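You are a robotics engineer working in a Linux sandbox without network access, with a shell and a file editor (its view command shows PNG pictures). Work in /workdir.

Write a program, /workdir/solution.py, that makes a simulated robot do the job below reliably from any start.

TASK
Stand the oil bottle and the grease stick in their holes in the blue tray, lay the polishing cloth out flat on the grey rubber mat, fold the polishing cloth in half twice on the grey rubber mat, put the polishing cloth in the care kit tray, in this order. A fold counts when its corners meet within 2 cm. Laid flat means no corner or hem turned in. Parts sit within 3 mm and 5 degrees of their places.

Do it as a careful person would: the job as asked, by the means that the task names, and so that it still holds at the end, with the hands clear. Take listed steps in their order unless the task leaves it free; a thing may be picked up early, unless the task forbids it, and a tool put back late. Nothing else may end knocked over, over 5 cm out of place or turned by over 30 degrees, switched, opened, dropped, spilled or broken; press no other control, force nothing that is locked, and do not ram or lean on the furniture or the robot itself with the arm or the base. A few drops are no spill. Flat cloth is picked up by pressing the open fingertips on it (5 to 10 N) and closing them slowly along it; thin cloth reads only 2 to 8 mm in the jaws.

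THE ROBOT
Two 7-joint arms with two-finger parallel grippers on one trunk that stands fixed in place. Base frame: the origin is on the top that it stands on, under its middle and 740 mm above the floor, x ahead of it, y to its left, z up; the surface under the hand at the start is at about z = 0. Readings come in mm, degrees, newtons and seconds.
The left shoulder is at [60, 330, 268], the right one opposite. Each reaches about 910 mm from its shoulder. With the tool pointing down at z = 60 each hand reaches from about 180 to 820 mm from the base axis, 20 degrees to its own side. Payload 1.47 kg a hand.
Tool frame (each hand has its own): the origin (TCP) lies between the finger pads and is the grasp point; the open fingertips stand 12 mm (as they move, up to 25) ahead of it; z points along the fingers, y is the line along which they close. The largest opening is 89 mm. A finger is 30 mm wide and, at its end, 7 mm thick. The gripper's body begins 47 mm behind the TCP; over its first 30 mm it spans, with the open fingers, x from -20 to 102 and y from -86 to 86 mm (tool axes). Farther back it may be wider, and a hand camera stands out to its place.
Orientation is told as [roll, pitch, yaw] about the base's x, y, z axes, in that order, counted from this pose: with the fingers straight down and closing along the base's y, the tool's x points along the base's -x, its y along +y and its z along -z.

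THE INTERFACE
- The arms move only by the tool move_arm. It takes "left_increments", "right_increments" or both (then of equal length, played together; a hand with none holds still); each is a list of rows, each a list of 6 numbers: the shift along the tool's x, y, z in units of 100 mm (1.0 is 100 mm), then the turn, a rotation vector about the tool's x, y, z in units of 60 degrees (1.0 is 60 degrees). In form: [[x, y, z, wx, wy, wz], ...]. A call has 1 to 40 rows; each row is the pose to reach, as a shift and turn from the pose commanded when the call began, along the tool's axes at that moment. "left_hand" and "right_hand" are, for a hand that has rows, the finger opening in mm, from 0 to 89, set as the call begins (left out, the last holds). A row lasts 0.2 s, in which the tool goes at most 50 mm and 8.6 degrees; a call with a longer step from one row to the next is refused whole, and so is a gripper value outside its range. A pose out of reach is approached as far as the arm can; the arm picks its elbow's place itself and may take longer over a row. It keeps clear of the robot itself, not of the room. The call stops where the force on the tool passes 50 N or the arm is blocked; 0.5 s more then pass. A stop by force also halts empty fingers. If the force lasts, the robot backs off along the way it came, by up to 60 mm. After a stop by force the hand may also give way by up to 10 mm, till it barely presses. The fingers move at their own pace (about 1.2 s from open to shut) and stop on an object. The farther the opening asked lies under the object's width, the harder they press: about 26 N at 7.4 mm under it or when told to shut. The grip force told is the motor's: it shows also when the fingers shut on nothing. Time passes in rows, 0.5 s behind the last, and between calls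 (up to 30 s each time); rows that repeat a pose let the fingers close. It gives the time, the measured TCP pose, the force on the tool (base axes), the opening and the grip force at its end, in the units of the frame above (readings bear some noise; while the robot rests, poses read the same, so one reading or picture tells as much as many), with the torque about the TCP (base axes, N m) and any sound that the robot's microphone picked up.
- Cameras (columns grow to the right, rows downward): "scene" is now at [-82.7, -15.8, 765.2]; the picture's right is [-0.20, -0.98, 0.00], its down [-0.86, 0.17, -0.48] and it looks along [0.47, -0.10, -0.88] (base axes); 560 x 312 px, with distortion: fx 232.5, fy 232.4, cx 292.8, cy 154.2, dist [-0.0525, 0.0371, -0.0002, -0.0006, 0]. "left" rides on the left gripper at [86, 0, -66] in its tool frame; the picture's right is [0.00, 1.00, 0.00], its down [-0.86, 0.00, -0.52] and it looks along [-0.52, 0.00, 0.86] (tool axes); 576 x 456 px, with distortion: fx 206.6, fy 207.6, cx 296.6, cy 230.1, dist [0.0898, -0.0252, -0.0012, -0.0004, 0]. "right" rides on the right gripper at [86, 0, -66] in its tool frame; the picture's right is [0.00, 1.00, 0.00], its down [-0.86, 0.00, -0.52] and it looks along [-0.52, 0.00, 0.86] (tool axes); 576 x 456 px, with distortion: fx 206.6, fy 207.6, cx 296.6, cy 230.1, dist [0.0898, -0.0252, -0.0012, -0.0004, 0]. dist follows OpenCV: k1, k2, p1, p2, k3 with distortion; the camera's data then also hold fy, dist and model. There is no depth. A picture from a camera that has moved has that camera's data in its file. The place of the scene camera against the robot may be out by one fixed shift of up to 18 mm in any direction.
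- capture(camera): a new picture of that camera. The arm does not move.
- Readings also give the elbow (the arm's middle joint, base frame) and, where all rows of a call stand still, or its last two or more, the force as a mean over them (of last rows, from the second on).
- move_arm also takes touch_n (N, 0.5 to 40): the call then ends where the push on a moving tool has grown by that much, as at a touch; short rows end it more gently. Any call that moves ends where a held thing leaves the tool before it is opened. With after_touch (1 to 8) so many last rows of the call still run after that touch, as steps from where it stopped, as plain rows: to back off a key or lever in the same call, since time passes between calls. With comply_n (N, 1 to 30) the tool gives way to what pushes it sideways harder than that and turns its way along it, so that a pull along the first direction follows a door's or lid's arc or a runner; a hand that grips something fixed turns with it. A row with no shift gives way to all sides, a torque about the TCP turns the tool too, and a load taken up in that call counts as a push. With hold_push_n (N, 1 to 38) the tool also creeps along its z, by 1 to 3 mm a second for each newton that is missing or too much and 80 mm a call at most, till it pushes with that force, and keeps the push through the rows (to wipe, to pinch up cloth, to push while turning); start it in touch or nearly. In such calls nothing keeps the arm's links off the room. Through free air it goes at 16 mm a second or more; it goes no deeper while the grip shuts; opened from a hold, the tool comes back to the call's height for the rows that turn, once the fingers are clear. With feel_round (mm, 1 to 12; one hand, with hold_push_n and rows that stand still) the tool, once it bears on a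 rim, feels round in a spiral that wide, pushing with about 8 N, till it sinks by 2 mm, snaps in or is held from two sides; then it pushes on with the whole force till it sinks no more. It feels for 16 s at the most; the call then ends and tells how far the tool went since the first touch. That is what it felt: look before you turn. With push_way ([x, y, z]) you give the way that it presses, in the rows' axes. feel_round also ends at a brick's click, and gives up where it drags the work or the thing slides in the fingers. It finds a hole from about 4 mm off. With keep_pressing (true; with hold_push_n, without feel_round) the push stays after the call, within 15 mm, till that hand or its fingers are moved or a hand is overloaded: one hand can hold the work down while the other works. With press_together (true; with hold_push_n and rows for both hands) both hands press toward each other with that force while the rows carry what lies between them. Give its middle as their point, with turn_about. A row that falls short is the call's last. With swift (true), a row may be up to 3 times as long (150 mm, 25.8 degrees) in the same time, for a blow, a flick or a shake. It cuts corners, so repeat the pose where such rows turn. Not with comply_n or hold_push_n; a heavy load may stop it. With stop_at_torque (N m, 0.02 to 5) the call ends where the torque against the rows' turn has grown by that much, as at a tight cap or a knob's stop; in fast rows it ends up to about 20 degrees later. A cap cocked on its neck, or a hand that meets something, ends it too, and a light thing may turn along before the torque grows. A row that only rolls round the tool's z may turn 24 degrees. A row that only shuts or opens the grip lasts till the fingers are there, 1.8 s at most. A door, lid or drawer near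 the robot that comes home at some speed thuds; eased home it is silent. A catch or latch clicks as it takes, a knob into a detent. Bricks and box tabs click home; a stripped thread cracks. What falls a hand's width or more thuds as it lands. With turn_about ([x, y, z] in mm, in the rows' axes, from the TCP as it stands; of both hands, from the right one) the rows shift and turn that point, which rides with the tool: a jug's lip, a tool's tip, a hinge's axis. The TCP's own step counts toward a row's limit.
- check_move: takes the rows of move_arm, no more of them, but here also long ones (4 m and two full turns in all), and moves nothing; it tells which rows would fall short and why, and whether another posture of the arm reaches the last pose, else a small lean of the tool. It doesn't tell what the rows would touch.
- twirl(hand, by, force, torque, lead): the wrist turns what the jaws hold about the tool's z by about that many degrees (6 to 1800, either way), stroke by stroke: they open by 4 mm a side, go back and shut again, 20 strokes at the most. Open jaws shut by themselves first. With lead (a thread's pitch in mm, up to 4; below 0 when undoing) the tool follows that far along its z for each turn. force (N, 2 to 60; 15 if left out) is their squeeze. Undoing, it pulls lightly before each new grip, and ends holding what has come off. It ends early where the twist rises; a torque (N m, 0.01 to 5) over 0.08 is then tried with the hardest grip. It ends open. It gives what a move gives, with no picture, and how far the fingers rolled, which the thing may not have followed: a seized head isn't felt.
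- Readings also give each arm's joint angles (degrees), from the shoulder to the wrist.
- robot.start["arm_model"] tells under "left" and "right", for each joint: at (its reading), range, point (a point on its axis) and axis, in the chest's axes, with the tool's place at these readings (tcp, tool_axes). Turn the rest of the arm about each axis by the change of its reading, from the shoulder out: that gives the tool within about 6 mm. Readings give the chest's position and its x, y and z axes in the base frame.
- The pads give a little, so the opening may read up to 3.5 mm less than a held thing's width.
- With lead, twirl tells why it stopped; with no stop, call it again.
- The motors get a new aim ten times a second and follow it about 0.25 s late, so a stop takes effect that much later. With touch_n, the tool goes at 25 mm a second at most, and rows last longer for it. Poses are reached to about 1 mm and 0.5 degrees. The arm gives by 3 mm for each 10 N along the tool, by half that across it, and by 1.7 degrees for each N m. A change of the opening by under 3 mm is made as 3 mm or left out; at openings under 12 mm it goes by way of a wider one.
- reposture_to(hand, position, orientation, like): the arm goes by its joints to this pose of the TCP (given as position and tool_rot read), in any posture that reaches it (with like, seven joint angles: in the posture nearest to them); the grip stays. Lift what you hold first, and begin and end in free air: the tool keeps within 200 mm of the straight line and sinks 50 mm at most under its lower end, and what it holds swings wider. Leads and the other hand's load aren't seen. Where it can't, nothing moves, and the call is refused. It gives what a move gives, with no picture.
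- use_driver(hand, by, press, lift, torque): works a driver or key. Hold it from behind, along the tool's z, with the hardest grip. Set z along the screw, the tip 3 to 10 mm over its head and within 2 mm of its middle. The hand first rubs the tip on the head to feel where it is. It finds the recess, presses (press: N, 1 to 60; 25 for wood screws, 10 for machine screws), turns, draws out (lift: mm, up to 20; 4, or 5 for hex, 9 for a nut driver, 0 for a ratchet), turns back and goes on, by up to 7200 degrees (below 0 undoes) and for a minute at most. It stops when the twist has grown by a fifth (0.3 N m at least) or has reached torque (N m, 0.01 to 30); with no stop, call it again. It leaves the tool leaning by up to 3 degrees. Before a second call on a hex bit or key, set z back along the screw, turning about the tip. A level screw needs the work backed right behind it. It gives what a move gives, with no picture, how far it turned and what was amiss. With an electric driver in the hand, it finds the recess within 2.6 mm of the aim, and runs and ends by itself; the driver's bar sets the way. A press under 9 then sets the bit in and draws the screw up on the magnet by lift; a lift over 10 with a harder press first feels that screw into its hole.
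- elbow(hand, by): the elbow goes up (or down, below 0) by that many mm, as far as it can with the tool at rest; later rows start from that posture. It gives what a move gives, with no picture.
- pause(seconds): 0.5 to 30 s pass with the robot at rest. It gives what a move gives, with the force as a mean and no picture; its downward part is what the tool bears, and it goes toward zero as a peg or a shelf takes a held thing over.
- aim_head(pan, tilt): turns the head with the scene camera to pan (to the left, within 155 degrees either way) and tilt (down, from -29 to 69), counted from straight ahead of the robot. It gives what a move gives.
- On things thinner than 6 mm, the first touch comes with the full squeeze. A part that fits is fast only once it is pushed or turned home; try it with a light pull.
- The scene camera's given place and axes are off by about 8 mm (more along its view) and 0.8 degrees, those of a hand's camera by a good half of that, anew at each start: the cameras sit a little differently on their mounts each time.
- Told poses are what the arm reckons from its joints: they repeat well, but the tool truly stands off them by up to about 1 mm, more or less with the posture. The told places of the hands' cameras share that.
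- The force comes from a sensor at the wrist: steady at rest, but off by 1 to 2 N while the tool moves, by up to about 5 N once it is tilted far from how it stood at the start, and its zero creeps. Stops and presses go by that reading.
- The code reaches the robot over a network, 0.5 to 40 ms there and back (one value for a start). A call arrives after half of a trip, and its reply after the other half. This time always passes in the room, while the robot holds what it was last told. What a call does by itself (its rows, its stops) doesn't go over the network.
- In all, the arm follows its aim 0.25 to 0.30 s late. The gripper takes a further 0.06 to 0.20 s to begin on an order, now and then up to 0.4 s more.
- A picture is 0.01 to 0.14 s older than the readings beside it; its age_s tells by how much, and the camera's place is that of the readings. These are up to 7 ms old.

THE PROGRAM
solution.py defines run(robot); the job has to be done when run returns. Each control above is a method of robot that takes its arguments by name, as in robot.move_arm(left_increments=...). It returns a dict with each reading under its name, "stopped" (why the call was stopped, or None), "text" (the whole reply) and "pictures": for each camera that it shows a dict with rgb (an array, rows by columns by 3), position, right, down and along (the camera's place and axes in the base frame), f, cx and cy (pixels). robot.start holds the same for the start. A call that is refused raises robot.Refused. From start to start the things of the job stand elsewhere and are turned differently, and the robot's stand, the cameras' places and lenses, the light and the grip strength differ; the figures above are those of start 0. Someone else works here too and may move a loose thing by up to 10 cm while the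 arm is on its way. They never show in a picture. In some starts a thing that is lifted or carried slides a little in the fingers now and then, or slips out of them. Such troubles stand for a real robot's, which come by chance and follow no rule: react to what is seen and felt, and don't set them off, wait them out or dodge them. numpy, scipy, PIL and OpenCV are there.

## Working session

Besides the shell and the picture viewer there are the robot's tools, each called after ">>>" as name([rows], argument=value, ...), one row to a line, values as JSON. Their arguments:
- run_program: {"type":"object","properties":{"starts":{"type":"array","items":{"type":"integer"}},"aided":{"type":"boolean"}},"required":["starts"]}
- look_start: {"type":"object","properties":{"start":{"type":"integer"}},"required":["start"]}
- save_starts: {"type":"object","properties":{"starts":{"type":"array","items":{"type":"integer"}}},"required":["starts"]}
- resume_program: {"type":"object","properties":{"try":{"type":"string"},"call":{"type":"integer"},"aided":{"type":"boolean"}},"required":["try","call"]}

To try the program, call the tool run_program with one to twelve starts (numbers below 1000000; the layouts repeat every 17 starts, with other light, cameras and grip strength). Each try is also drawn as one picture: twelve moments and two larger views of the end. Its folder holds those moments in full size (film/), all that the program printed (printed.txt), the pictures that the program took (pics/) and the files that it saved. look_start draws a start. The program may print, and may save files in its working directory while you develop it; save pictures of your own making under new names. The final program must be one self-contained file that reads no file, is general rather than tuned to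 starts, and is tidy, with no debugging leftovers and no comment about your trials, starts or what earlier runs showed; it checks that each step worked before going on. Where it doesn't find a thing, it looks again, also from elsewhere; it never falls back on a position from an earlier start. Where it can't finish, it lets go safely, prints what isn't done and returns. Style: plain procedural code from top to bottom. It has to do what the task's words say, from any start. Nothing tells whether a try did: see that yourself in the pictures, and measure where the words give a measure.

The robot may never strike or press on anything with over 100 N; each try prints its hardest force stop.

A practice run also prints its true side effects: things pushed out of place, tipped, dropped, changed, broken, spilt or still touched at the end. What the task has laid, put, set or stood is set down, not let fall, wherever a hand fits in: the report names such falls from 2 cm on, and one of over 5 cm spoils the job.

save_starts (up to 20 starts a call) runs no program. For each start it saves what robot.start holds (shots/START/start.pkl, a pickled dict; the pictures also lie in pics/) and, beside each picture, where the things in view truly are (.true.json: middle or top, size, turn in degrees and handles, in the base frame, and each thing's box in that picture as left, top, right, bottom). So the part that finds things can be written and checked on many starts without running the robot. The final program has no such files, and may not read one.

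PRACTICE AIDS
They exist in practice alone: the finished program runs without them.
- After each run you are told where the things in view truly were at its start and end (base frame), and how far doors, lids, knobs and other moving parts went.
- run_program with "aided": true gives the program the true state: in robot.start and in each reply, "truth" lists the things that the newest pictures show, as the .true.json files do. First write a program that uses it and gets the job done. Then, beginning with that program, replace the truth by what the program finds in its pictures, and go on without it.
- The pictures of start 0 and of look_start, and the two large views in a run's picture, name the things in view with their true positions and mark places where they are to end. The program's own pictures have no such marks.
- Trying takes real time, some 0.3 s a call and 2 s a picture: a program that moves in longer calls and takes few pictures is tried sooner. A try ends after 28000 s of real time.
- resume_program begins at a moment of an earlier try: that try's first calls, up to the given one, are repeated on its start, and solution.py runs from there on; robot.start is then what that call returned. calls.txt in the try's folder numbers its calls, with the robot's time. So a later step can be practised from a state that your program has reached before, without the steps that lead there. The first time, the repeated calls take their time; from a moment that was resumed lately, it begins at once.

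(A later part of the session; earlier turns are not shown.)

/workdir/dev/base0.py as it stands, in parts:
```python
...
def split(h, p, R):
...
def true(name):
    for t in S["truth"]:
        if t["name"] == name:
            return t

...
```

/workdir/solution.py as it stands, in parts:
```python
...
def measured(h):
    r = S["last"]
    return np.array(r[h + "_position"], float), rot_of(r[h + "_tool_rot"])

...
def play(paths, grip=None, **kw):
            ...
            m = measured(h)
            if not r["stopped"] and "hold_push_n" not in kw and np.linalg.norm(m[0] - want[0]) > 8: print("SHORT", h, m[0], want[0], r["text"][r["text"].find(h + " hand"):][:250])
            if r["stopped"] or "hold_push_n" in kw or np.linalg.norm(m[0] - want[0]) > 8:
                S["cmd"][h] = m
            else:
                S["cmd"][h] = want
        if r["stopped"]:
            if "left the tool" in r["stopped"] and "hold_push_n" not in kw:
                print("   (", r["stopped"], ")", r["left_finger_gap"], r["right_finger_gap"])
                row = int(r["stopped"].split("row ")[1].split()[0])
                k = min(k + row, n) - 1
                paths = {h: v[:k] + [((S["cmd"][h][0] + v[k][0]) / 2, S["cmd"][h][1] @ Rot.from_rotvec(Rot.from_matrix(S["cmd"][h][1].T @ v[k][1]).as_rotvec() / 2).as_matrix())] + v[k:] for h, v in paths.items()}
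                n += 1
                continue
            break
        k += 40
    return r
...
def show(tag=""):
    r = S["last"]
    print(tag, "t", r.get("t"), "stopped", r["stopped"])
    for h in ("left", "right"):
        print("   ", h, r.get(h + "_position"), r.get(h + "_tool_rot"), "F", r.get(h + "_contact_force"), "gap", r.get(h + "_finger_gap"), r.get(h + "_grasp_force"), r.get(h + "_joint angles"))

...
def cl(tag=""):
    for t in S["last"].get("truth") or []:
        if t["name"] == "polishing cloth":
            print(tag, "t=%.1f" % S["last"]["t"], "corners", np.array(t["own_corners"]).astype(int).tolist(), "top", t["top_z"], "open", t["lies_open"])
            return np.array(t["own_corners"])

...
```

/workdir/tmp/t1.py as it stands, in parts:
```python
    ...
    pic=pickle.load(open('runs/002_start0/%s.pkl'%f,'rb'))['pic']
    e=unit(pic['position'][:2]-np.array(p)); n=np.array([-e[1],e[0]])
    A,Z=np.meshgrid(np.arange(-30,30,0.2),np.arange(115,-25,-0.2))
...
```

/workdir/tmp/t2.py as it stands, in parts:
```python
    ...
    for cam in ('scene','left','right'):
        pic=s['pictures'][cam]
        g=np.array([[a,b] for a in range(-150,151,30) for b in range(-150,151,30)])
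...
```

View /workdir/tmp/a.png

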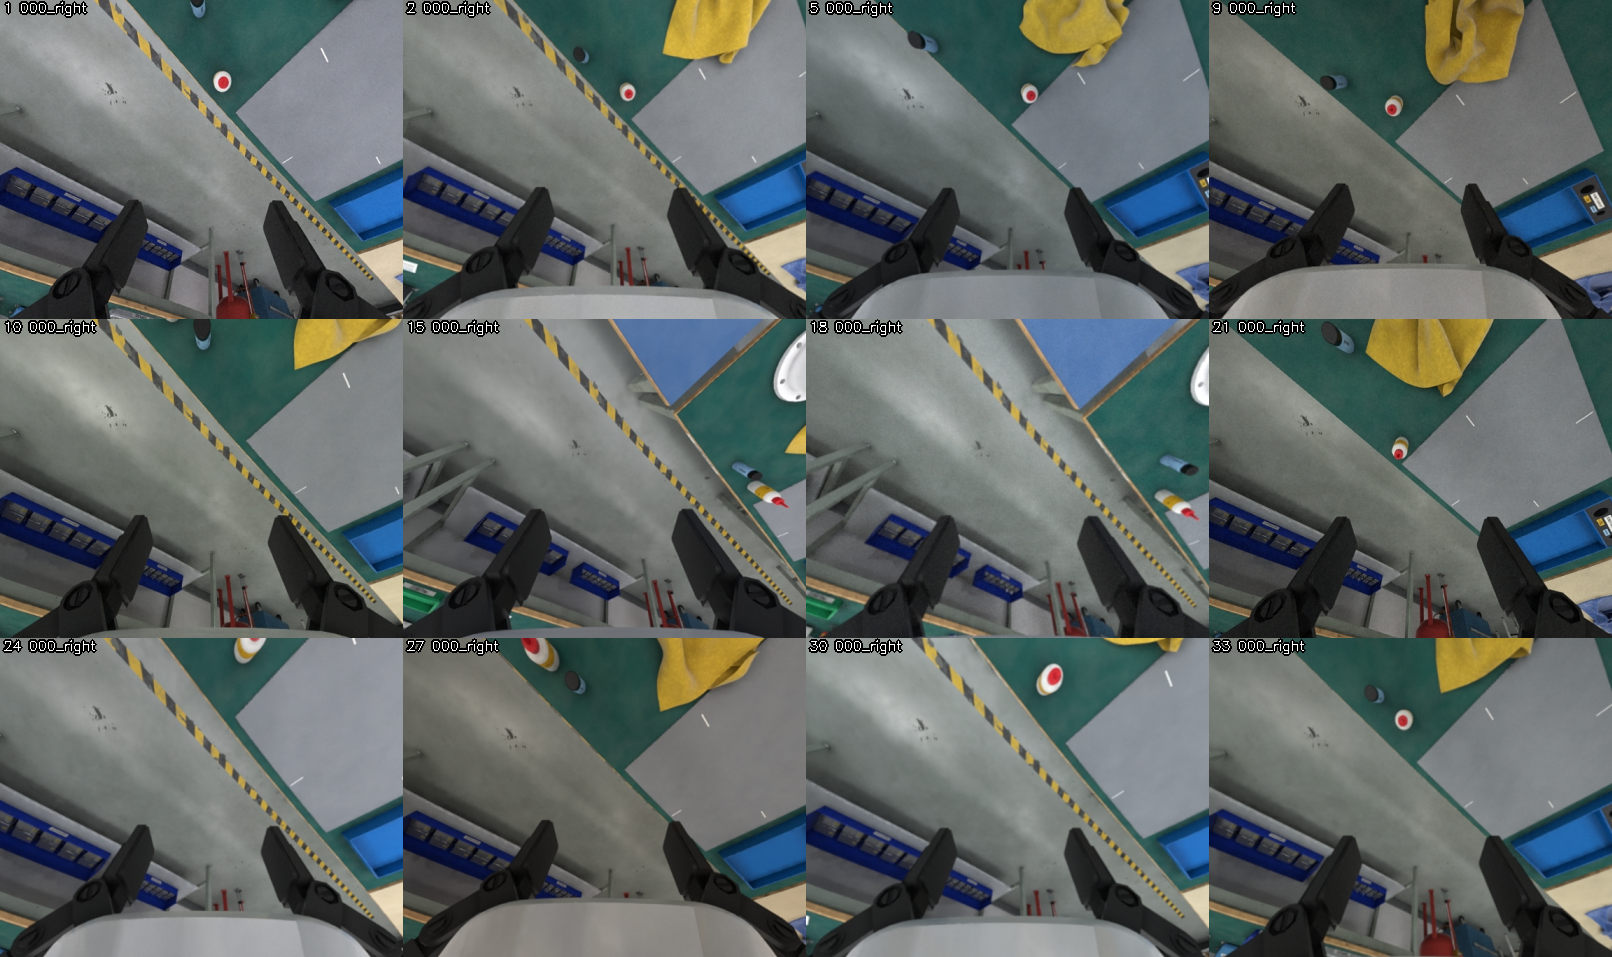

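```bash
mkdir -p /workdir/src; cd /workdir/src; cat > p0_head.py <<'EOF'
"""Stow the oil bottle and the grease stick, then flatten, fold and stow the polishing cloth.

Lengths are in mm and angles in degrees, in the robot's base frame. A step that
finds it has not worked raises RuntimeError; its caller lets go, looks again and
starts over from what it sees.
"""
import itertools

import cv2
import numpy as np
from scipy.ndimage import gaussian_filter1d, map_coordinates
from scipy.optimize import least_squares
from scipy.spatial.transform import Rotation

HANDS = ("left", "right")
OTHER = {"left": "right", "right": "left"}
SIDE = {"left": 1, "right": -1}
UP = np.array([0.0, 0.0, 1.0])
TOOL_DOWN = np.diag([-1.0, 1.0, -1.0])
TIP = 25.0                      # shut fingertips ahead of the TCP
CLEAR = 150.0                   # TCP height that clears everything on the table

MAT_SIZE, MAT_Z = (410.0, 370.0), 3.0
TRAY_SIZE, TRAY_Z, TRAY_FLOOR = (234.0, 294.0), 30.0, 4.0
STRIP_Z, STRIP_OFFSET, HOLE_OFFSET, BAY_OFFSET = 26.0, 115.0, 70.0, 30.0
CLOTH = 330.0

# Outlines are rings (height from, radius from, height to, radius to, colour).
PARTS = {
    "oil bottle": dict(width=32, height=94, hole=17.2, key=("red", 70), outline=[
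        (1, 16, 18, 16, "white"), (18, 16, 44, 16, "yellow"), (44, 16, 54, 16, "white"),
        (54, 16, 62, 11, "white"), (63, 9, 75, 9, "red"), (75, 9, 75, 3.5, "red"),
        (75, 3.5, 94, 2, "red")]),
    "grease stick": dict(width=22, height=64, hole=12.0, key=("sky", 36), outline=[
        (0, 11, 48, 11, "sky"), (48, 11, 64, 11, "black"), (64, 11, 64, 0, "black")]),
}
GRASP_HEIGHT = 55.0

G = {}                          # the robot, its last reading and what has been found


# ---------------------------------------------------------------- geometry

def way(angle):
    return np.array([np.cos(np.radians(angle)), np.sin(np.radians(angle))])


def bearing(v):
    return np.degrees(np.arctan2(v[1], v[0]))


def wrap(angle):
    return (angle + 180) % 360 - 180


def length(v):
    return np.linalg.norm(v, axis=-1)


def unit(v):
    return v / np.maximum(length(v), 1e-9)[..., None]


def at(xy, z):
    xy = np.asarray(xy, float)[..., :2]
    return np.concatenate([xy, np.broadcast_to(z, xy.shape[:-1])[..., None]], -1)


def local(points, middle, angle):
    """Points of the table in the axes of something that lies at middle, turned by angle."""
    return (np.asarray(points)[..., :2] - middle) @ np.c_[way(angle), way(angle + 90)]


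def beyond_mat(points):
    """How far points lie outside the mat; below zero inside it."""
    return (np.abs(local(points, *G["mat"])) - np.divide(MAT_SIZE, 2)).max(-1)


def turn(vector):
    return Rotation.from_rotvec(np.radians(vector)).as_matrix()


def leaning(direction, angle):
    """The turn that swings downward fingers toward a level direction."""
    return turn(angle * np.array([direction[1], -direction[0], 0.0]))


def tool(yaw):
    return turn(yaw * UP) @ TOOL_DOWN


# ---------------------------------------------------------------- reach

def azimuth(hand, p):
    return bearing(p[:2] - G["shoulder"][hand][:2])


def wrist_turn(hand, p, yaw):
    """Where the last joint stands in its travel, 0 to 360; it cannot pass those ends."""
    return SIDE[hand] * (yaw - azimuth(hand, p)) % 360


def overreach(hand, p, R):
    """By how much the wrist would be too far from the shoulder or too near to it."""
    out = p - G["shoulder"][hand]
    wrist = out - 247 * R[:, 2] - 76 * unit(out - (out @ R[:, 2]) * R[:, 2])
    return max(length(wrist) - 635, 168 - wrist[:2] @ unit(out[:2]), 0)


def lean_needed(hand, tip):
    """The least lean, outward or (below zero) inward, with which the fingertips reach tip."""
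    out = tip - G["shoulder"][hand]
    angles = np.array(sorted(np.arange(-46, 47, 2.0), key=abs))
    s, c = np.sin(np.radians(angles)), np.cos(np.radians(angles))
    radius = length(out[:2]) - (247 + TIP) * s - 76 * c
    height = out[2] + (247 + TIP) * c - 76 * s
    miss = np.maximum(np.maximum(np.hypot(radius, height) - 638, 168 - radius), 0)
    return angles[np.argmin(miss)], miss.min()


def tip_pose(hand, tip, yaw):
    """The pose with the fingertips at tip, upright where the arm allows."""
    R = leaning(way(azimuth(hand, tip)), lean_needed(hand, tip)[0]) @ tool(yaw)
    return tip - TIP * R[:, 2], R


def strain(hand, tip):
    """How awkward a place is for a hand: its lean, and its nearness to what it must not touch."""
    lean, miss = lean_needed(hand, tip)
    cost = abs(lean) + miss
    cost += max(260 - length(tip[:2] - G["shoulder"][OTHER[hand]][:2]), 0)
    cost += max(170 - length(tip[:2]), 0)
    for place in G["stowed"].values():
        cost += max(120 - length(tip[:2] - place), 0) * (tip[2] < 110) / 2
    return cost


def yaw_cost(hand, tips, yaws):
    """How badly a run of poses suits the last joint, or swings the camera into something."""
    angles = np.unwrap([wrist_turn(hand, p, yaw) for p, yaw in zip(tips, yaws)], period=360)
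    cost = 10 * max(14 - angles.min(), angles.max() - 346, 0) + np.abs(angles - 170).max() / 40
    for tip, yaw in zip(tips, yaws):
        camera = tip[:2] - 95 * way(yaw)
        cost += max(110 - length(camera), 0)
        cost += sum(max(130 - length(camera - G["shoulder"][h][:2]), 0) for h in HANDS)
        cost += sum(max(85 - length(camera - place), 0) for place in G["stowed"].values()) * (tip[2] < 70)
    return cost


def best_yaw(hand, tips, yaws):
    """The fingers look alike after half a turn: give the first yaw in its better version."""
    return yaws[0] + min((0, 180), key=lambda k: yaw_cost(hand, tips, np.add(yaws, k)))


# ---------------------------------------------------------------- motion

def reading(hand, name):
    return G["reading"][hand + "_" + name]


def pose_of(hand):
    R = Rotation.from_euler("xyz", reading(hand, "tool_rot"), degrees=True).as_matrix()
    return np.array(reading(hand, "position"), float), R @ TOOL_DOWN


def shifted(hand, by):
    p, R = pose_of(hand)
    return p + by, R


def yaw_and_lean(hand, p, R):
    axis = np.cross(-UP, R[:, 2])
    lean = unit(axis) * np.degrees(np.arctan2(length(axis), -R[2, 2]))
    yaw = bearing(-(turn(lean).T @ R)[:, 0])
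    return azimuth(hand, p) + SIDE[hand] * wrist_turn(hand, p, yaw), lean


def between(hand, start, end, count, arc):
    """Poses from start to end, straight or in an arc about the shoulder, within the last joint's travel."""
    (p0, _), (p1, _) = start, end
    (yaw0, lean0), (yaw1, lean1) = yaw_and_lean(hand, *start), yaw_and_lean(hand, *end)
    centre = G["shoulder"][hand][:2]
    poses = []
    for t in np.arange(1, count + 1) / count:
        p = p0 + t * (p1 - p0)
        if arc:
            radius = (1 - t) * length(p0[:2] - centre) + t * length(p1[:2] - centre)
            p = at(centre + radius * way((1 - t) * azimuth(hand, p0) + t * azimuth(hand, p1)), p[2])
        poses.append((p, turn(lean0 + t * (lean1 - lean0)) @ tool(yaw0 + t * (yaw1 - yaw0))))
    return poses


def increment(start, end):
    (p0, R0), (p1, R1) = start, end
    return np.r_[R0.T @ (p1 - p0) / 100, np.degrees(Rotation.from_matrix(R0.T @ R1).as_rotvec()) / 60]


def rows_needed(hand, start, end, step, arc):
    poses = [start] + between(hand, start, end, 12, arc)
    steps = np.array([increment(a, b) for a, b in zip(poses, poses[1:])])
    return max(1, int(np.ceil(12 * max(100 * length(steps[:, :3]).max() / step, 60 * length(steps[:, 3:]).max() / 8))))


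def play(paths, grip=None, **options):
    """Run one call's worth of poses for each hand."""
    for hand, poses in paths.items():
        options[hand + "_increments"] = [increment(pose_of(hand), pose).tolist() for pose in poses]
        if grip is not None:
            options[hand + "_hand"] = float(grip)
    try:
        G["reading"] = G["robot"].move_arm(**options)
    except G["robot"].Refused as refusal:
        raise RuntimeError("a move was refused: %s" % refusal)
    return G["reading"]["stopped"]


def move(goals, step=45, grip=None, rest=0, arc=False, **options):
    """Take the hands, in step, through their lists of poses. True if a touch ended the move."""
    goals = {hand: list(poses) for hand, poses in goals.items()}
    for _ in range(12):
        paths, stage = {hand: [] for hand in goals}, []
        starts = {hand: pose_of(hand) for hand in goals}
        for k, ends in enumerate(zip(*goals.values())):
            ends = dict(zip(goals, ends))
            count = max(rows_needed(hand, starts[hand], ends[hand], step, arc) for hand in goals)
            for hand in goals:
                paths[hand] += between(hand, starts[hand], ends[hand], count, arc)
            starts = ends
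            stage += [k] * count
        paths = {hand: (poses + poses[-1:] * rest)[:40] for hand, poses in paths.items()}
        stopped = play(paths, grip, **options)
        grip, done = None, 40
        if stopped and "left the tool" in stopped:
            # Cloth that settles in the jaws is told in the same words as a loss.
            check_hold()
            done = int(stopped.split("row ")[1].split()[0]) - 1
        elif stopped and "touch_n" in options:
            return True
        elif stopped:
            raise RuntimeError("the arm was stopped: " + stopped)
        else:
            for hand, poses in paths.items():
                miss = increment(pose_of(hand), poses[-1])
                if 100 * length(miss[:3]) > 12 or 60 * length(miss[3:]) > 6:
                    raise RuntimeError("the %s hand fell short of its aim" % hand)
        if done >= len(stage):
            check_hold()
            return False
        goals = {hand: poses[stage[done]:] for hand, poses in goals.items()}
    raise RuntimeError("a move kept being stopped")


def check_hold():
    for hand, least in G["holding"].items():
        if reading(hand, "finger_gap") < least:
            raise RuntimeError("the %s hand lost its hold" % hand)


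def stay(hands, rows=1, grip=None, **options):
    return play({hand: [pose_of(hand)] * rows for hand in hands}, grip, **options)


def release(hands, gap):
    for hand in hands:
        G["holding"].pop(hand, None)
    stay(hands, 3, gap)


def parked(hand):
    angle = SIDE[hand] * 35
    return at(G["shoulder"][hand][:2] + 370 * way(angle), 310), tool(angle + SIDE[hand] * 130)


def travel(goals, grip=None):
    """Take empty hands to their poses over everything on the table; an idle hand makes room."""
    for hand in HANDS:
        idle = hand not in goals and hand not in G["holding"]
        if idle and length(pose_of(hand)[0] - parked(hand)[0]) > 30:
            travel_together({hand: parked(hand)})
    travel_together(goals, grip)


def travel_together(goals, grip=None):
    routes = {}
    for hand, (p1, R1) in goals.items():
        p0, R0 = pose_of(hand)
        floor = CLEAR if length(increment((p0, R0), (at(p1, p0[2]), R1))) > 0.7 else 0
        routes[hand] = [(at(p0, max(p0[2], floor)), R0), (at(p1, max(p1[2], floor)), R1), (p1, R1)]
    if grip is not None and min(pose_of(hand)[0][2] for hand in goals) < 70:
        move({hand: [shifted(hand, 50 * UP)] for hand in goals})
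    move(routes, grip=grip, arc=True)


def let_go():
    """Set down whatever is still in the fingers, open them and draw the hands up."""
    holding = [hand for hand in G["holding"] if reading(hand, "finger_gap") >= G["holding"][hand]]
    G["holding"].clear()
    for hand in sorted(HANDS, key=lambda h: h not in holding):
        try:
            p, R = pose_of(hand)
            if hand in holding and p[2] > 60:
                move({hand: [(at(p, min(p[2], 130)), R)]})
                move({hand: [(at(p, 45), R)]}, step=5, touch_n=4)
            if p[2] < CLEAR:
                stay([hand], 3, max(50, reading(hand, "finger_gap")))
                move({hand: [shifted(hand, (CLEAR - pose_of(hand)[0][2]) * UP)]})
        except RuntimeError as trouble:
            print("While letting go:", trouble)


EOF
cat > p1_sight.py <<'EOF'
# ---------------------------------------------------------------- pictures

def camera_frame(picture, mount):
    axes = picture["told_axes"]
    return picture["told_place"] + axes @ mount[:3], axes @ turn(mount[3:])


def prepared(shot, camera):
    """A picture with its camera's mount and colour cast corrected."""
    picture = dict(shot, told_place=np.array(shot["position"], float),
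                   told_axes=np.c_[shot["right"], shot["down"], shot["along"]])
    picture["place"], picture["axes"] = camera_frame(picture, G["mount"][camera])
    picture["rgb"] = shot["rgb"].astype(np.float32) * G["gain"][camera].astype(np.float32)
    k1, k2, _, _, k3 = shot["dist"]
    r2 = np.arange(1, 6, 0.05)
    picture["widest"] = r2[np.argmax(np.r_[1 + 3 * k1 * r2 + 5 * k2 * r2 ** 2 + 7 * k3 * r2 ** 3, 0][1:] < 0.2)]
    return picture


def capture(camera):
    return prepared(G["robot"].capture(camera=camera)["pictures"][camera], camera)


def project(picture, points):
    x, y, z = np.moveaxis((points - picture["place"]) @ picture["axes"], -1, 0)
    x, y = x / np.maximum(z, 1e-3), y / np.maximum(z, 1e-3)
    k1, k2, p1, p2, k3 = picture["dist"]
    seen = x * x + y * y < picture["widest"]
    r2 = np.minimum(x * x + y * y, picture["widest"])
    radial = 1 + r2 * (k1 + r2 * (k2 + r2 * k3))
    column = picture["f"] * (x * radial + 2 * p1 * x * y + p2 * (r2 + 2 * x * x)) + picture["cx"]
    row = picture["fy"] * (y * radial + p1 * (r2 + 2 * y * y) + 2 * p2 * x * y) + picture["cy"]
    return np.where(seen, [row, column], -1e4)


def ramp(value, low, high):
    return np.clip((value - low) / (high - low), 0, 1)


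def layer(picture, name):
    """How much each pixel has of a colour, 0 to 1, or its plain brightness."""
    if name not in picture:
        r, g, b = np.moveaxis(cv2.GaussianBlur(picture["rgb"], (0, 0), 0.6), -1, 0)
        total = r + g + b + 30
        plain = ramp((np.maximum(np.maximum(r, g), b) - np.minimum(np.minimum(r, g), b)) / total, 0.11, 0.07)
        picture.update(
            seen=np.ones_like(r), light=(r + g + b) / 3, redness=r,
            green=ramp((g - r) / total, 0.07, 0.12) * ramp((b - g) / total, 0.06, 0.03),
            grey=plain * ramp(g, 65, 85) * ramp(g, 215, 185),
            white=plain * ramp(g, 80, 120),
            black=ramp(g - r, 22, 12) * ramp(b - r, 25, 15) * ramp(np.maximum(r, g), 115, 85),
            red=ramp((r - g) / total, 0.12, 0.34),
            yellow=ramp((g - b) / total, 0.06, 0.19) * ramp((r - g) / total, 0.24, 0.17) * ramp(r - g, -12, 2),
            blue=ramp((b - r) / total, 0.25, 0.33) * ramp((g - r) / total, 0.10, 0.15) * ramp(b - g, 5, 20),
            sky=ramp((b - g) / total, 0.025, 0.075) * ramp((b - r) / total, 0.07, 0.12) * ramp((b - r) / total, 0.33, 0.26))
    return picture[name]


def colour(picture, name, points):
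    return map_coordinates(layer(picture, name), project(picture, points), order=1)


def grid(middle, half, cell):
    steps = np.arange(-half, half + cell / 2, cell)
    return np.stack(np.meshgrid(middle[0] + steps, middle[1] + steps, indexing="ij"), -1)


def look_down(hand, target, height, turned=None):
    """Take a picture with the hand's camera from above a place."""
    if turned is None:
        now = yaw_and_lean(hand, *pose_of(hand))[0]
        turned = np.clip(wrist_turn(hand, target, now), 30, 330)
        turned = min(turned + np.arange(-180, 181, 30), key=lambda t: abs(t - turned) / 30 + 99 * (not 30 <= t <= 330)
                     + view_cost(hand, target, height, azimuth(hand, target) + SIDE[hand] * t))
    yaw = azimuth(hand, target) + SIDE[hand] * turned
    travel({hand: tip_pose(hand, view_tip(target, height, yaw), yaw)}, grip=89)
    return capture(hand)


def view_tip(target, height, yaw):
    return at(target[:2] + (70 - 0.3 * height) * way(yaw), height)


def view_cost(hand, target, height, yaw):
    tip = view_tip(target, height, yaw)
    crowding = sum(max(260 - length(tip[:2] - 50 * way(yaw) - pose_of(h)[0][:2]), 0) for h in G["holding"])
    return strain(hand, tip) / 3 + yaw_cost(hand, [tip], [yaw]) + crowding / 5


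def search_pictures(hands, first=None):
    """Pictures for a search: where the thing was last, from the head, then from all over the table."""
    if first is not None:
        yield look_down(min(hands, key=lambda hand: strain(hand, at(first, 280))), first, 280)
    travel({})
    yield capture("scene")
    for angle, hand in itertools.product((-10, -45, 30), hands):
        yield look_down(hand, G["shoulder"][hand][:2] + 400 * way(SIDE[hand] * angle), 300)
    yield look_down("left", G["shoulder"]["left"][:2] + 620 * way(-5), 280)


def best_rectangle(picture, middle, half, z, size, bands, cell, angles):
    """The rectangle that best shows each colour in its band, which is counted outward from the edge."""
    ground = grid(middle, half, cell)
    maps = [colour(picture, name, at(ground, z)).astype(np.float32) for name, _, _ in bands]
    stamp = grid((0, 0), cell * np.ceil((length(size) / 2 + 30) / cell), cell)
    best = (-1, None, None)
    for angle in angles:
        outside = (np.abs(local(stamp, (0, 0), angle)) - np.divide(size, 2)).max(-1)
        score = 0
        for image, (_, inner, outer) in zip(maps, bands):
            band = ramp(outside, inner - cell / 2, inner + cell / 2) * ramp(outside, outer + cell / 2, outer - cell / 2)
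            score += cv2.filter2D(image, -1, np.float32(band / band.sum()), borderType=cv2.BORDER_CONSTANT)
        if score.max() / len(bands) > best[0]:
            best = (score.max() / len(bands), ground.reshape(-1, 2)[score.argmax()], float(angle))
    return best


# ---------------------------------------------------------------- the mat, and the cameras' mounts

def rough_mat(picture, middle, half):
    bands = [("grey", -400, -6), ("grey", -22, -6), ("green", 4, 16)]
    return best_rectangle(picture, middle, half, MAT_Z, MAT_SIZE, bands, 5, range(0, 180, 2))


def mat_edges(picture, middle, angle):
    """Sight lines, in camera axes, to points on the mat's edges, and the side each belongs to."""
    across = np.arange(-18, 18.1, 0.25)
    points, sides = [], []
    for side in range(4):
        out, along = way(angle + 90 * side), way(angle + 90 * side + 90)
        for s in np.linspace(-0.46, 0.46, 40) * MAT_SIZE[1 - side % 2]:
            line = at(middle + s * along + np.outer(MAT_SIZE[side % 2] / 2 + across, out), MAT_Z)
            pixels = project(picture, line).T
            pixel = np.clip(36 / max(length(pixels[-1] - pixels[0]), 1e-3) / 0.25, 2, 14)
            slope = gaussian_filter1d(colour(picture, "redness", line), 0.7 * pixel, order=1)
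            k = int(np.argmin(slope))
            inside, outside = k - int(3 * pixel), k + int(3 * pixel)
            if inside < 0 or outside >= len(line) or colour(picture, "seen", line).min() < 1:
                continue
            if colour(picture, "grey", line[[inside]]) > 0.8 and colour(picture, "green", line[[outside]]) > 0.8:
                points.append(line[k])
                sides.append(side)
    return unit((np.reshape(points, (-1, 3)) - picture["place"]) @ picture["axes"]), np.array(sides, int)


def fit_mat(views, middle, angle, cameras):
    """Fit the mat's place and the cameras' mounts together to the edges in several pictures."""
    def mount(x, camera):
        return x[3 + 6 * cameras.index(camera):][:6]

    def misses(x):
        out = [mount(x, camera) / np.repeat([25, 1.5] if camera == "scene" else [6, 0.7], 3) for camera in cameras]
        for camera, picture, rays, sides in edges:
            place, axes = camera_frame(picture, mount(x, camera))
            rays = rays @ axes.T
            distance = (MAT_Z - place[2]) / rays[:, 2]
            hit = place[:2] + distance[:, None] * rays[:, :2]
            off = ((hit - x[:2]) * way(x[2] + 90 * sides).T).sum(1) - np.take(MAT_SIZE, sides % 2) / 2
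            out.append(off * -rays[:, 2] * picture["f"] / distance / 0.5)
        return np.concatenate(out)

    x = np.r_[middle, angle, np.concatenate([G["mount"][camera] for camera in cameras])]
    for _ in range(3):
        for camera, picture in views:
            picture["place"], picture["axes"] = camera_frame(picture, mount(x, camera))
        edges = [(camera, picture, *mat_edges(picture, x[:2], x[2])) for camera, picture in views]
        x = least_squares(misses, x, loss="soft_l1").x
    if sum(len(sides) for _, _, _, sides in edges) < 50 * len(cameras) or np.median(np.abs(misses(x))) > 1:
        raise RuntimeError("the mat's edges were not seen well")
    for camera in cameras:
        G["mount"][camera] = mount(x, camera)
    G["mat"] = (x[:2], x[2])


def balance(camera, picture, middle, angle):
    """Take the mat's grey as the camera's measure of colour."""
    spots = at(grid(middle, 150, 15).reshape(-1, 2), MAT_Z)
    pixels = project(picture, spots[colour(picture, "grey", spots) > 0.8]).round().astype(int)
    G["gain"][camera] = G["gain"][camera] * np.array([130, 135, 140]) / np.median(picture["rgb"][tuple(pixels)], 0)


def find_mat():
    for picture in search_pictures(HANDS):
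        score, middle, angle = rough_mat(picture, (400, 100), 650)
        if score > 0.62:
            break
    else:
        raise RuntimeError("the mat was not found")
    views = []
    for hand in ("right", "left"):
        for height, turned, side in ((310, 130, None), (210, 40, 0), (130, 220, 1)):
            target = middle
            if side is not None:
                corners = [middle + a * 150 * way(angle) + b * 130 * way(angle + 90) for a in (-1, 1) for b in (-1, 1)]
                target = sorted(corners, key=lambda c: abs(length(c - G["shoulder"][hand][:2]) - 460))[side]
            views.append((hand, look_down(hand, target, height, turned)))
            if side is None:
                _, middle, angle = rough_mat(views[-1][1], middle, 330)
                balance(hand, views[-1][1], middle, angle)
    fit_mat(views, middle, angle, list(HANDS))


# ---------------------------------------------------------------- the tray

def fit_tray(picture, near):
    """The tray's middle and the direction from its hole strip to its bay, or None."""
    bands = [("blue", -5, 0), ("green", 4, 14)]
    _, middle, angle = best_rectangle(picture, near, 330, TRAY_Z, TRAY_SIZE, bands, 4, range(0, 180, 3))
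    score, middle, angle = best_rectangle(picture, middle, 210, TRAY_Z, TRAY_SIZE, bands, 1.5, angle + np.arange(-3, 3.1))
    if score < 0.55:
        return None
    strip = grid((0, 0), 20, 5).reshape(-1, 2) * (1, 5)
    ends = [at(middle - (STRIP_OFFSET + strip[:, :1]) * way(a) + strip[:, 1:] * way(a + 90), STRIP_Z)
            for a in (angle + 90, angle - 90)]
    return middle, angle + (90, -90)[np.argmax([colour(picture, "black", end).mean() for end in ends])]


def find_tray():
    for picture in search_pictures(["left"], G["tray"] and G["tray"][0]):
        ground = grid(G["shoulder"]["left"], 800, 8)
        blue = colour(picture, "blue", at(ground, TRAY_Z / 2)) * (length(ground - G["shoulder"]["left"][:2]) < 830)
        share = cv2.blur(blue, (25, 25))
        if share.max() > 0.15:
            near = ground.reshape(-1, 2)[cv2.GaussianBlur(share, (0, 0), 5).argmax()]
            above = length(picture["place"][:2] - near) < 200
            G["tray"] = fit_tray(picture if above else look_down("left", near, 260), near)
            if G["tray"]:
                return
    raise RuntimeError("the tray was not found")


def fit_hole(picture, near, radius, reach):
    """The best round rim of this radius near a place, dark inside: its contrast and its middle."""
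    spokes = way(np.arange(0, 360, 7.5)).T
    for half, cell in ((reach, 1.5), (1.5, 0.25)):
        middles = grid(near, half, cell).reshape(-1, 1, 2)
        inner, outer = (colour(picture, "light", at(middles + r * spokes, STRIP_Z)) for r in (radius - 1.2, radius + 2))
        contrast = np.sqrt(np.clip((outer - inner) / (outer + 5), 0, 0.6)).mean(1)
        contrast *= colour(picture, "black", at(middles + (radius + 3) * spokes, STRIP_Z)).mean(1) > 0.6
        near = middles[contrast.argmax(), 0]
    return contrast.max(), near


def find_holes():
    """Which end of the strip has which hole: the larger one is the bottle's."""
    middle, angle = G["tray"]
    strip = middle - STRIP_OFFSET * way(angle)
    picture = look_down("left", strip, 140)
    choices = [[(sign, *fit_hole(picture, strip + sign * HOLE_OFFSET * way(angle + 90), part["hole"], 12))
                for sign, part in zip(signs, PARTS.values())] for signs in ((1, -1), (-1, 1))]
    best = max(choices, key=lambda fits: sum(contrast for _, contrast, _ in fits))
    if min(contrast for _, contrast, _ in best) < 0.3:
        raise RuntimeError("the holes were not found")
    G["hole end"] = {name: sign for name, (sign, _, _) in zip(PARTS, best)}


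def hole_of(name):
    middle, angle = G["tray"]
    return middle - STRIP_OFFSET * way(angle) + G["hole end"][name] * HOLE_OFFSET * way(angle + 90)


# ---------------------------------------------------------------- finding the bottle and the stick

def surface(part, cell):
    """Patches of a part's skin: height, radius, angle, the normal's two parts, area and colour."""
    patches = []
    for z0, r0, z1, r1, name in part["outline"]:
        slant = np.hypot(z1 - z0, r1 - r0)
        rings = int(np.ceil(slant / cell))
        for t in (np.arange(rings) + 0.5) / rings:
            radius = r0 + t * (r1 - r0)
            count = max(4, 2 * int(np.pi * radius / cell))
            patches += [(z0 + t * (z1 - z0), radius, 2 * np.pi * (k + 0.5) / count, (z1 - z0) / slant, (r0 - r1) / slant,
                         slant / rings * radius / count, name) for k in range(count)]
    return [np.array(column) for column in zip(*patches)]


def part_match(picture, part, feet, axes, cell, floor=-9):
    """For each pose: how much of the part's view has its colours, and how well its worst colour shows."""
    z, radius, angle, outward, upward, area, names = surface(part, cell)
    axes = np.broadcast_to(axes, feet.shape)
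    sight = unit(picture["place"] - feet - axes * part["height"] / 2)
    across = unit(np.cross(axes, sight) + 1e-6)
    spokes = np.cos(angle)[:, None] * np.cross(across, axes)[:, None] + np.sin(angle)[:, None] * across[:, None]
    points = feet[:, None] + z[:, None] * axes[:, None] + radius[:, None] * spokes
    normals = outward[:, None] * spokes + upward[:, None] * axes[:, None]
    weight = area * np.maximum((normals * unit(picture["place"] - points)).sum(-1), 0)
    weight *= (points[..., 2] > floor) * ((names != "white") | (np.cos(angle) > 0))
    hits, worst = 0, 1
    for name in set(names):
        own = weight[:, names == name]
        hit = (own * colour(picture, name, points[:, names == name])).sum(1)
        hits += hit
        worst = np.minimum(worst, (hit + 2) / (own.sum(1) + 2))
    name, z = part["key"]
    beside = [colour(picture, name, feet + z * axes + s * (part["width"] / 2 + 6) * across) for s in (-1, 1)]
    return hits / weight.sum(1), worst - np.minimum(*beside)


def table_height(points):
    return np.where(beyond_mat(points) < 0, MAT_Z, 0.0)


def fit_part(picture, name, near, reach, in_hole=False):
    """A part standing or lying near a place, as its quality of match, its foot and its axis."""
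    part = PARTS[name]
    key, key_height = part["key"]
    floor = TRAY_Z + 2 if in_hole else -9
    spots = grid(near, reach, 4).reshape(-1, 2)

    def poses(x):
        base = np.full(len(x), TRAY_FLOOR) if in_hole else table_height(x[:, :2])
        if x.shape[1] == 2:
            return at(x, base), np.tile(UP, (len(x), 1))
        axes = at(way(x[:, 2]).T, 0)
        return at(x[:, :2], base + part["width"] / 2) - key_height * axes, axes

    best = (-1, None, None)
    for lying in (False, True):
        if lying and (in_hole or best[0] > 0.7):
            break
        x = spots[colour(picture, key, at(spots, part["width"] * 0.7 if lying else key_height + 2)) > 0.4]
        x = x[::len(x) // (400 if lying else 6000) + 1]
        if not len(x):
            continue
        if lying:
            x = np.array([(*spot, angle) for spot in x for angle in range(0, 360, 15)])
        x = x[np.argmax(sum(part_match(picture, part, *poses(x), 7, floor)))]
        for size in (3, 1.5, 0.6, 0.25):
            tries = x + size * np.array(list(itertools.product((-2, -1, 0, 1, 2), repeat=len(x))))
            share, quality = part_match(picture, part, *poses(tries), 3 if lying else 1.6, floor)
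            x = tries[share.argmax()]
        if quality[share.argmax()] > best[0]:
            best = (quality[share.argmax()], *(value[0] for value in poses(x[None])))
    return best


def find_part(name):
    for picture in search_pictures(("right", "left"), G["last seen"].get(name)):
        quality, foot, axis = fit_part(picture, name, (400, 50), 700)
        if quality > 0.35:
            hand = min(HANDS, key=lambda h: strain(h, at(foot, 150)) + length(pose_of(h)[0] - foot) / 100)
            aside = foot[:2] + 90 * way(azimuth(hand, foot))
            quality, foot, axis = fit_part(look_down(hand, aside, 190), name, foot[:2], 130)
            if quality > 0.55:
                G["last seen"][name] = foot[:2]
                return foot, axis
    raise RuntimeError("the %s was not found" % name)


EOF
cat > /workdir/dev/load.py <<'EOF'
import pickle, json, glob, time, sys, os
for _f in sorted(glob.glob('/workdir/src/p[0-9]*.py')): exec(open(_f).read())
np.set_printoptions(precision=2, suppress=True, linewidth=200)
def fresh():
    G.update(mount={c: np.zeros(6) for c in ("left","right","scene")}, gain={c: np.ones(3) for c in ("left","right","scene")},
      shoulder={"left": np.array([60,330,268.]), "right": np.array([60,-330,268.])}, stowed={}, holding={})
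fresh()
def shot(i):
    s=pickle.load(open('/workdir/shots/%d/start.pkl'%i,'rb'))
    t={}
    for c in ('left','right','scene'):
        for x in json.load(open('/workdir/shots/%d/pics/000_%s.true.json'%(i,c)))['things'][::-1]: t[x['name']]=x
    return s,t
EOF
cd /workdir; cat > tmp/t3.py <<'EOF'
exec(open('/workdir/dev/load.py').read())
for i in range(0,37,2):
    s,t=shot(i); fresh()
    T=time.time()
    pic=prepared(s['pictures']['scene'],'scene')
    sc,m,a=rough_mat(pic,(400,100),650)
    tm=t['grey rubber mat']
    G['mat']=(np.array(tm['top'][:2]),tm['yaw'])
    line='%d mat %.2f %s %.0f (%.1fs)'%(i,sc,m-tm['top'][:2],a-tm['yaw'],time.time()-T)
    for cam in ('scene','right'):
        pic=prepared(s['pictures'][cam],cam)
        for n,tn in (('oil bottle','rail oil bottle'),('grease stick','grease stick')):
            T=time.time()
            q,f,ax=fit_part(pic,n,(400,50),700)
            line+=' | %s %.2f %s %s'%(cam[0]+n[0],q,None if f is None else (f[:2]-t[tn]['centre'][:2]).round().astype(int),'' if f is None or ax[2]>0.5 else 'LY')+'(%.1fs)'%(time.time()-T)
    print(line)
EOF
python3 tmp/t3.py
```

```text
0 mat 0.84 [19.  6.] -1 (1.1s) | so 0.45 [17  4] (0.6s) | sg 0.92 [-451 -124] (0.2s) | ro 0.74 [-3 -8] (0.1s) | rg 0.47 [ 781 -131] LY(0.4s)
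2 mat 0.86 [-6. 11.] 1 (1.1s) | so 0.61 [2 3] (0.3s) | sg 0.63 [334 628] (0.7s) | ro 0.15 [-4  1] (0.4s) | rg 0.48 [ 730 -257] LY(0.4s)
4 mat 0.87 [-1. 11.] 1 (1.3s) | so 0.49 [-30  26] LY(0.2s) | sg 0.87 [-404 -264] (0.2s) | ro 0.65 [ 0 -2] (0.3s) | rg 0.68 [ 661 -321] LY(0.3s)
6 mat 0.87 [14. 16.] 1 (1.1s) | so 0.46 [-18  27] LY(0.3s) | sg 0.90 [-541 -209] (0.1s) | ro 0.30 [8 0] (0.3s) | rg 0.53 [ 721 -271] LY(0.5s)
8 mat 0.82 [14.  1.] -1 (1.1s) | so 0.62 [ 22 -20] (0.2s) | sg 0.62 [472 527] (0.4s) | ro 0.84 [-5 -3] (0.1s) | rg 0.61 [ 457 -298] LY(0.3s)
10 mat 0.85 [ 9. -4.] 1 (1.1s) | so 0.43 [-15   8] LY(0.2s) | sg 0.94 [-545 -224] (0.1s) | ro 0.03 [665 151] LY(0.3s) | rg 0.33 [ 708 -256] LY(0.3s)
12 mat 0.84 [4. 1.] -1 (1.1s) | so 0.53 [ 2 -7] (0.2s) | sg 0.94 [-458 -232] (0.2s) | ro 0.03 [738 202] LY(0.2s) | rg 0.73 [11 -5] (0.1s)
14 mat 0.79 [ -6. -24.] -1 (1.1s) | so 0.53 [  6 -42] (0.2s) | sg 0.77 [491 571] (0.2s) | ro 0.02 [890 151] LY(0.3s) | rg 0.45 [ 784 -108] LY(0.4s)
16 mat 0.94 [-6.  1.] -1 (1.1s) | so 0.60 [-2 -3] (0.2s) | sg 0.58 [337 718] (0.5s) | ro 0.35 [-7 -6] (0.3s) | rg 0.56 [ 705 -255] LY(0.4s)
18 mat 0.93 [-1. 11.] 1 (1.2s) | so 0.39 [-26  28] LY(0.3s) | sg 0.95 [-504 -225] (0.2s) | ro 0.69 [12 21] (0.8s) | rg 0.71 [ 5 16] (0.1s)
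20 mat 0.87 [ 5. 15.] 0 (1.1s) | so 0.57 [10  9] (0.2s) | sg 0.75 [ -55 -124] LY(0.5s) | ro 0.76 [ 2 -2] (0.1s) | rg 0.73 [-130 -128] LY(0.4s)
22 mat 0.84 [19.  6.] -1 (1.1s) | so 0.43 [18 -8] (0.2s) | sg 0.96 [-514 -170] (0.2s) | ro 0.46 [-3  5] (0.3s) | rg 0.51 [ 805 -178] LY(0.4s)
24 mat 0.83 [4. 1.] -1 (1.2s) | so 0.44 [15 -8] (0.3s) | sg 0.93 [-507 -189] (0.1s) | ro 0.02 [584  43] LY(0.3s) | rg 0.67 [ 638 -299] LY(0.3s)
26 mat 0.82 [-16.  -9.] -1 (1.1s) | so 0.51 [-12 -13] (0.2s) | sg 0.85 [-519 -267] (0.2s) | ro 0.57 [ 4 -1] (0.4s) | rg 0.64 [ 455 -251] LY(0.3s)
28 mat 0.84 [-11.  -9.] -1 (1.1s) | so 0.48 [-13 -18] (0.2s) | sg 0.73 [438 512] (0.1s) | ro 0.85 [ 3 -5] (0.1s) | rg 0.66 [ 502 -362] LY(0.3s)
30 mat 0.82 [14.  6.] 1 (1.1s) | so 0.59 [-20  -3] LY(0.2s) | sg 0.95 [-437 -184] (0.2s) | ro 0.39 [ 5 -2] (0.2s) | rg 0.47 [ 773 -194] LY(0.3s)
32 mat 0.95 [-1. -9.] -1 (1.1s) | so 0.38 [  2 -13] (0.2s) | sg 0.79 [-493 -262] (0.1s) | ro 0.66 [ 5 -4] (0.6s) | rg 0.68 [ 4 -3] (0.3s)
34 mat 0.82 [ 4. -4.] -1 (1.1s) | so 0.51 [-23  15] LY(0.2s) | sg 0.95 [-453 -150] (0.2s) | ro 0.26 [-3 -6] (0.3s) | rg 0.52 [ 809 -164] LY(0.3s)
36 mat 0.89 [-6. 21.] -1 (1.1s) | so 0.52 [-1 16] (0.2s) | sg 0.94 [-391   24] LY(0.4s) | ro 0.29 [-1 -5] (0.3s) | rg 0.47 [ 765 -207] LY(0.4s)
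```

```bash
cd /workdir; cat > dev/hooks.py <<'EOF'

# ================= dev hooks (not part of the final program) =================
import pickle, time, inspect, sys, traceback
np.set_printoptions(precision=1, suppress=True, linewidth=220, legacy="1.25")
D = {"n": 0, "T": time.time(), "truth": {}}
_SKIP = {"play", "move", "stay", "_w", "_move_arm", "_capture", "capture", "travel_together", "<module>", "run", "<lambda>", "<genexpr>", "<listcomp>"}
def _who(k=3):
    f, out = sys._getframe(1), []
    while f and len(out) < k:
        if f.f_code.co_name not in _SKIP and f.f_globals is globals(): out.append(f.f_code.co_name)
        f = f.f_back
    return out
def _note(r):
    for t in r.get("truth") or []: D["truth"][t["name"] + ("" if "centre" in t or t["name"] != "care kit tray" else " bay")] = t
def _cloth():
    t = D["truth"].get("polishing cloth")
    return "" if not t else "C %s top %d open %.2f" % (str(np.array(t["own_corners"]).astype(int).tolist()).replace(" ", ""), t["top_z"], t["lies_open"])
def _parts():
    return " ".join("%s %s t%s" % (n[0], np.array(D["truth"][n]["centre"]).astype(int), D["truth"][n].get("tilt")) for n in ("rail oil bottle", "grease stick") if n in D["truth"])
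def _fmt(v):
    if isinstance(v, dict): return "{" + ", ".join("%s: %s" % (k, _fmt(x)) for k, x in v.items()) + "}" if "rgb" not in v and "outline" not in v else "<>"
    if isinstance(v, (list, tuple)): return "(" + ", ".join(_fmt(x) for x in v[:10]) + ")"
    if isinstance(v, np.ndarray): return str(v) if v.size <= 8 else "<%s>" % (v.shape,)
    if isinstance(v, (float, np.floating)): return "%.2f" % v
    return str(v)
class _Robot:
    def __init__(s, r): s.r = r; s.start = r.start; s.Refused = r.Refused; _note(r.start)
    def __getattr__(s, k): return getattr(s.r, k)
    def move_arm(s, **kw):
        r = s.r.move_arm(**kw); _note(r)
        line = "  %.1f %s" % (r["t"], "<".join(_who(2)))
        for h in HANDS:
            if h + "_increments" in kw:
                line += " | %s %s %s F%s g%.1f/%.0f" % (h[0], np.array(r[h + "_position"]), np.array(r[h + "_tool_rot"]).round().astype(int), np.array(r[h + "_contact_force"]).round().astype(int), r[h + "_finger_gap"], r[h + "_grasp_force"])
        who = _who(9)
        print(line, (r["stopped"] or "")[:90], _parts() if any("part" in w for w in who) else _cloth() if "travel" not in who else "")
        if "short" in r["text"] or "could not" in r["text"]: print("     TEXT", r["text"][:300].replace("\n", " "))
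        return r
    def capture(s, camera):
        r = s.r.capture(camera=camera); _note(r); D["n"] += 1
        name = "v%03d_%s_%s" % (D["n"], camera[0], "-".join(w for w in _who(4) if w not in ("look_down", "search_pictures"))[:30])
        keep = {k: v for k, v in G.items() if k not in ("robot", "reading")}
        pickle.dump(dict(pic=r["pictures"][camera], cam=camera, truth=r.get("truth"), all=dict(D["truth"]), G=keep, reading={k: v for k, v in G["reading"].items() if k not in ("pictures", "arm_model")}), open(name + ".pkl", "wb"))
        print("  PIC", name)
        return r
def _trace(*names):
    for name in names:
        if name not in globals(): continue
        def make(f, name):
            def _w(*a, **k):
                T = time.process_time()
                try: out = f(*a, **k)
                except RuntimeError as e:
                    print("!!", name, "raised", e); raise
                print(">>", name, _fmt(a), "->", _fmt(out), "(cpu %.1f, real %.0f)" % (time.process_time() - T, time.time() - D["T"]))
                return out
            return _w
        globals()[name] = make(globals()[name], name)
_run = run
def run(robot):
    try: _run(_Robot(robot))
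    except Exception: print("CRASH", traceback.format_exc())
    print("END", _cloth(), _parts(), "real %.0f" % (time.time() - D["T"]))
_trace(*open_trace)
EOF
cat > dev/build.sh <<'EOF'
#!/bin/bash
# build.sh [extra.py]  -> dev solution with hooks
cd /workdir
cat src/p[0-9]*.py dev/trace.py ${1:+dev/$1} dev/hooks.py > solution.py
python3 -m py_compile solution.py && wc -l solution.py
EOF
chmod +x dev/build.sh
cat > dev/trace.py <<'EOF'

open_trace = "rough_mat fit_mat find_mat fit_tray find_tray fit_hole find_holes fit_part find_part take_part set_down insert_part stow_part stand_up corner_near pinch flat_report fold_report plan_lay plan_pinch stretch fold flatten unfold stow_cloth".split()
EOF
cat > dev/x1.py <<'EOF'
def run(robot):
    G.update(robot=robot, reading=robot.start, holding={}, stowed={}, tray=None, mount={c: np.zeros(6) for c in HANDS + ("scene",)}, gain={c: np.ones(3) for c in HANDS + ("scene",)})
    G["last seen"] = {}
    G["shoulder"] = {h: np.add(robot.start["chest position"], robot.start["arm_model"][h]["point"][1]) for h in HANDS}
    find_mat(); print("MAT", G["mat"], D["truth"]["grey rubber mat"], G["mount"], G["gain"])
    find_tray(); find_holes(); print("TRAY", G["tray"], D["truth"].get("care kit tray"))
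    for n in PARTS:
        for tn in (130, 40):
            print(n, fit_hole(look_down("left", hole_of(n), 110, tn), hole_of(n), PARTS[n]["hole"], 6))
    for n in ("rail oil bottle", "grease stick"):
        p = np.array(D["truth"][n]["centre"][:2])
        for h, tn in ((280, 130), (150, 130), (150, 220)):
            try: look_down("right", p + 60 * way(azimuth("right", p) - tn), h, tn)
            except RuntimeError as e: print(e)
EOF
dev/build.sh x1.py
```

```text
740 solution.py
```

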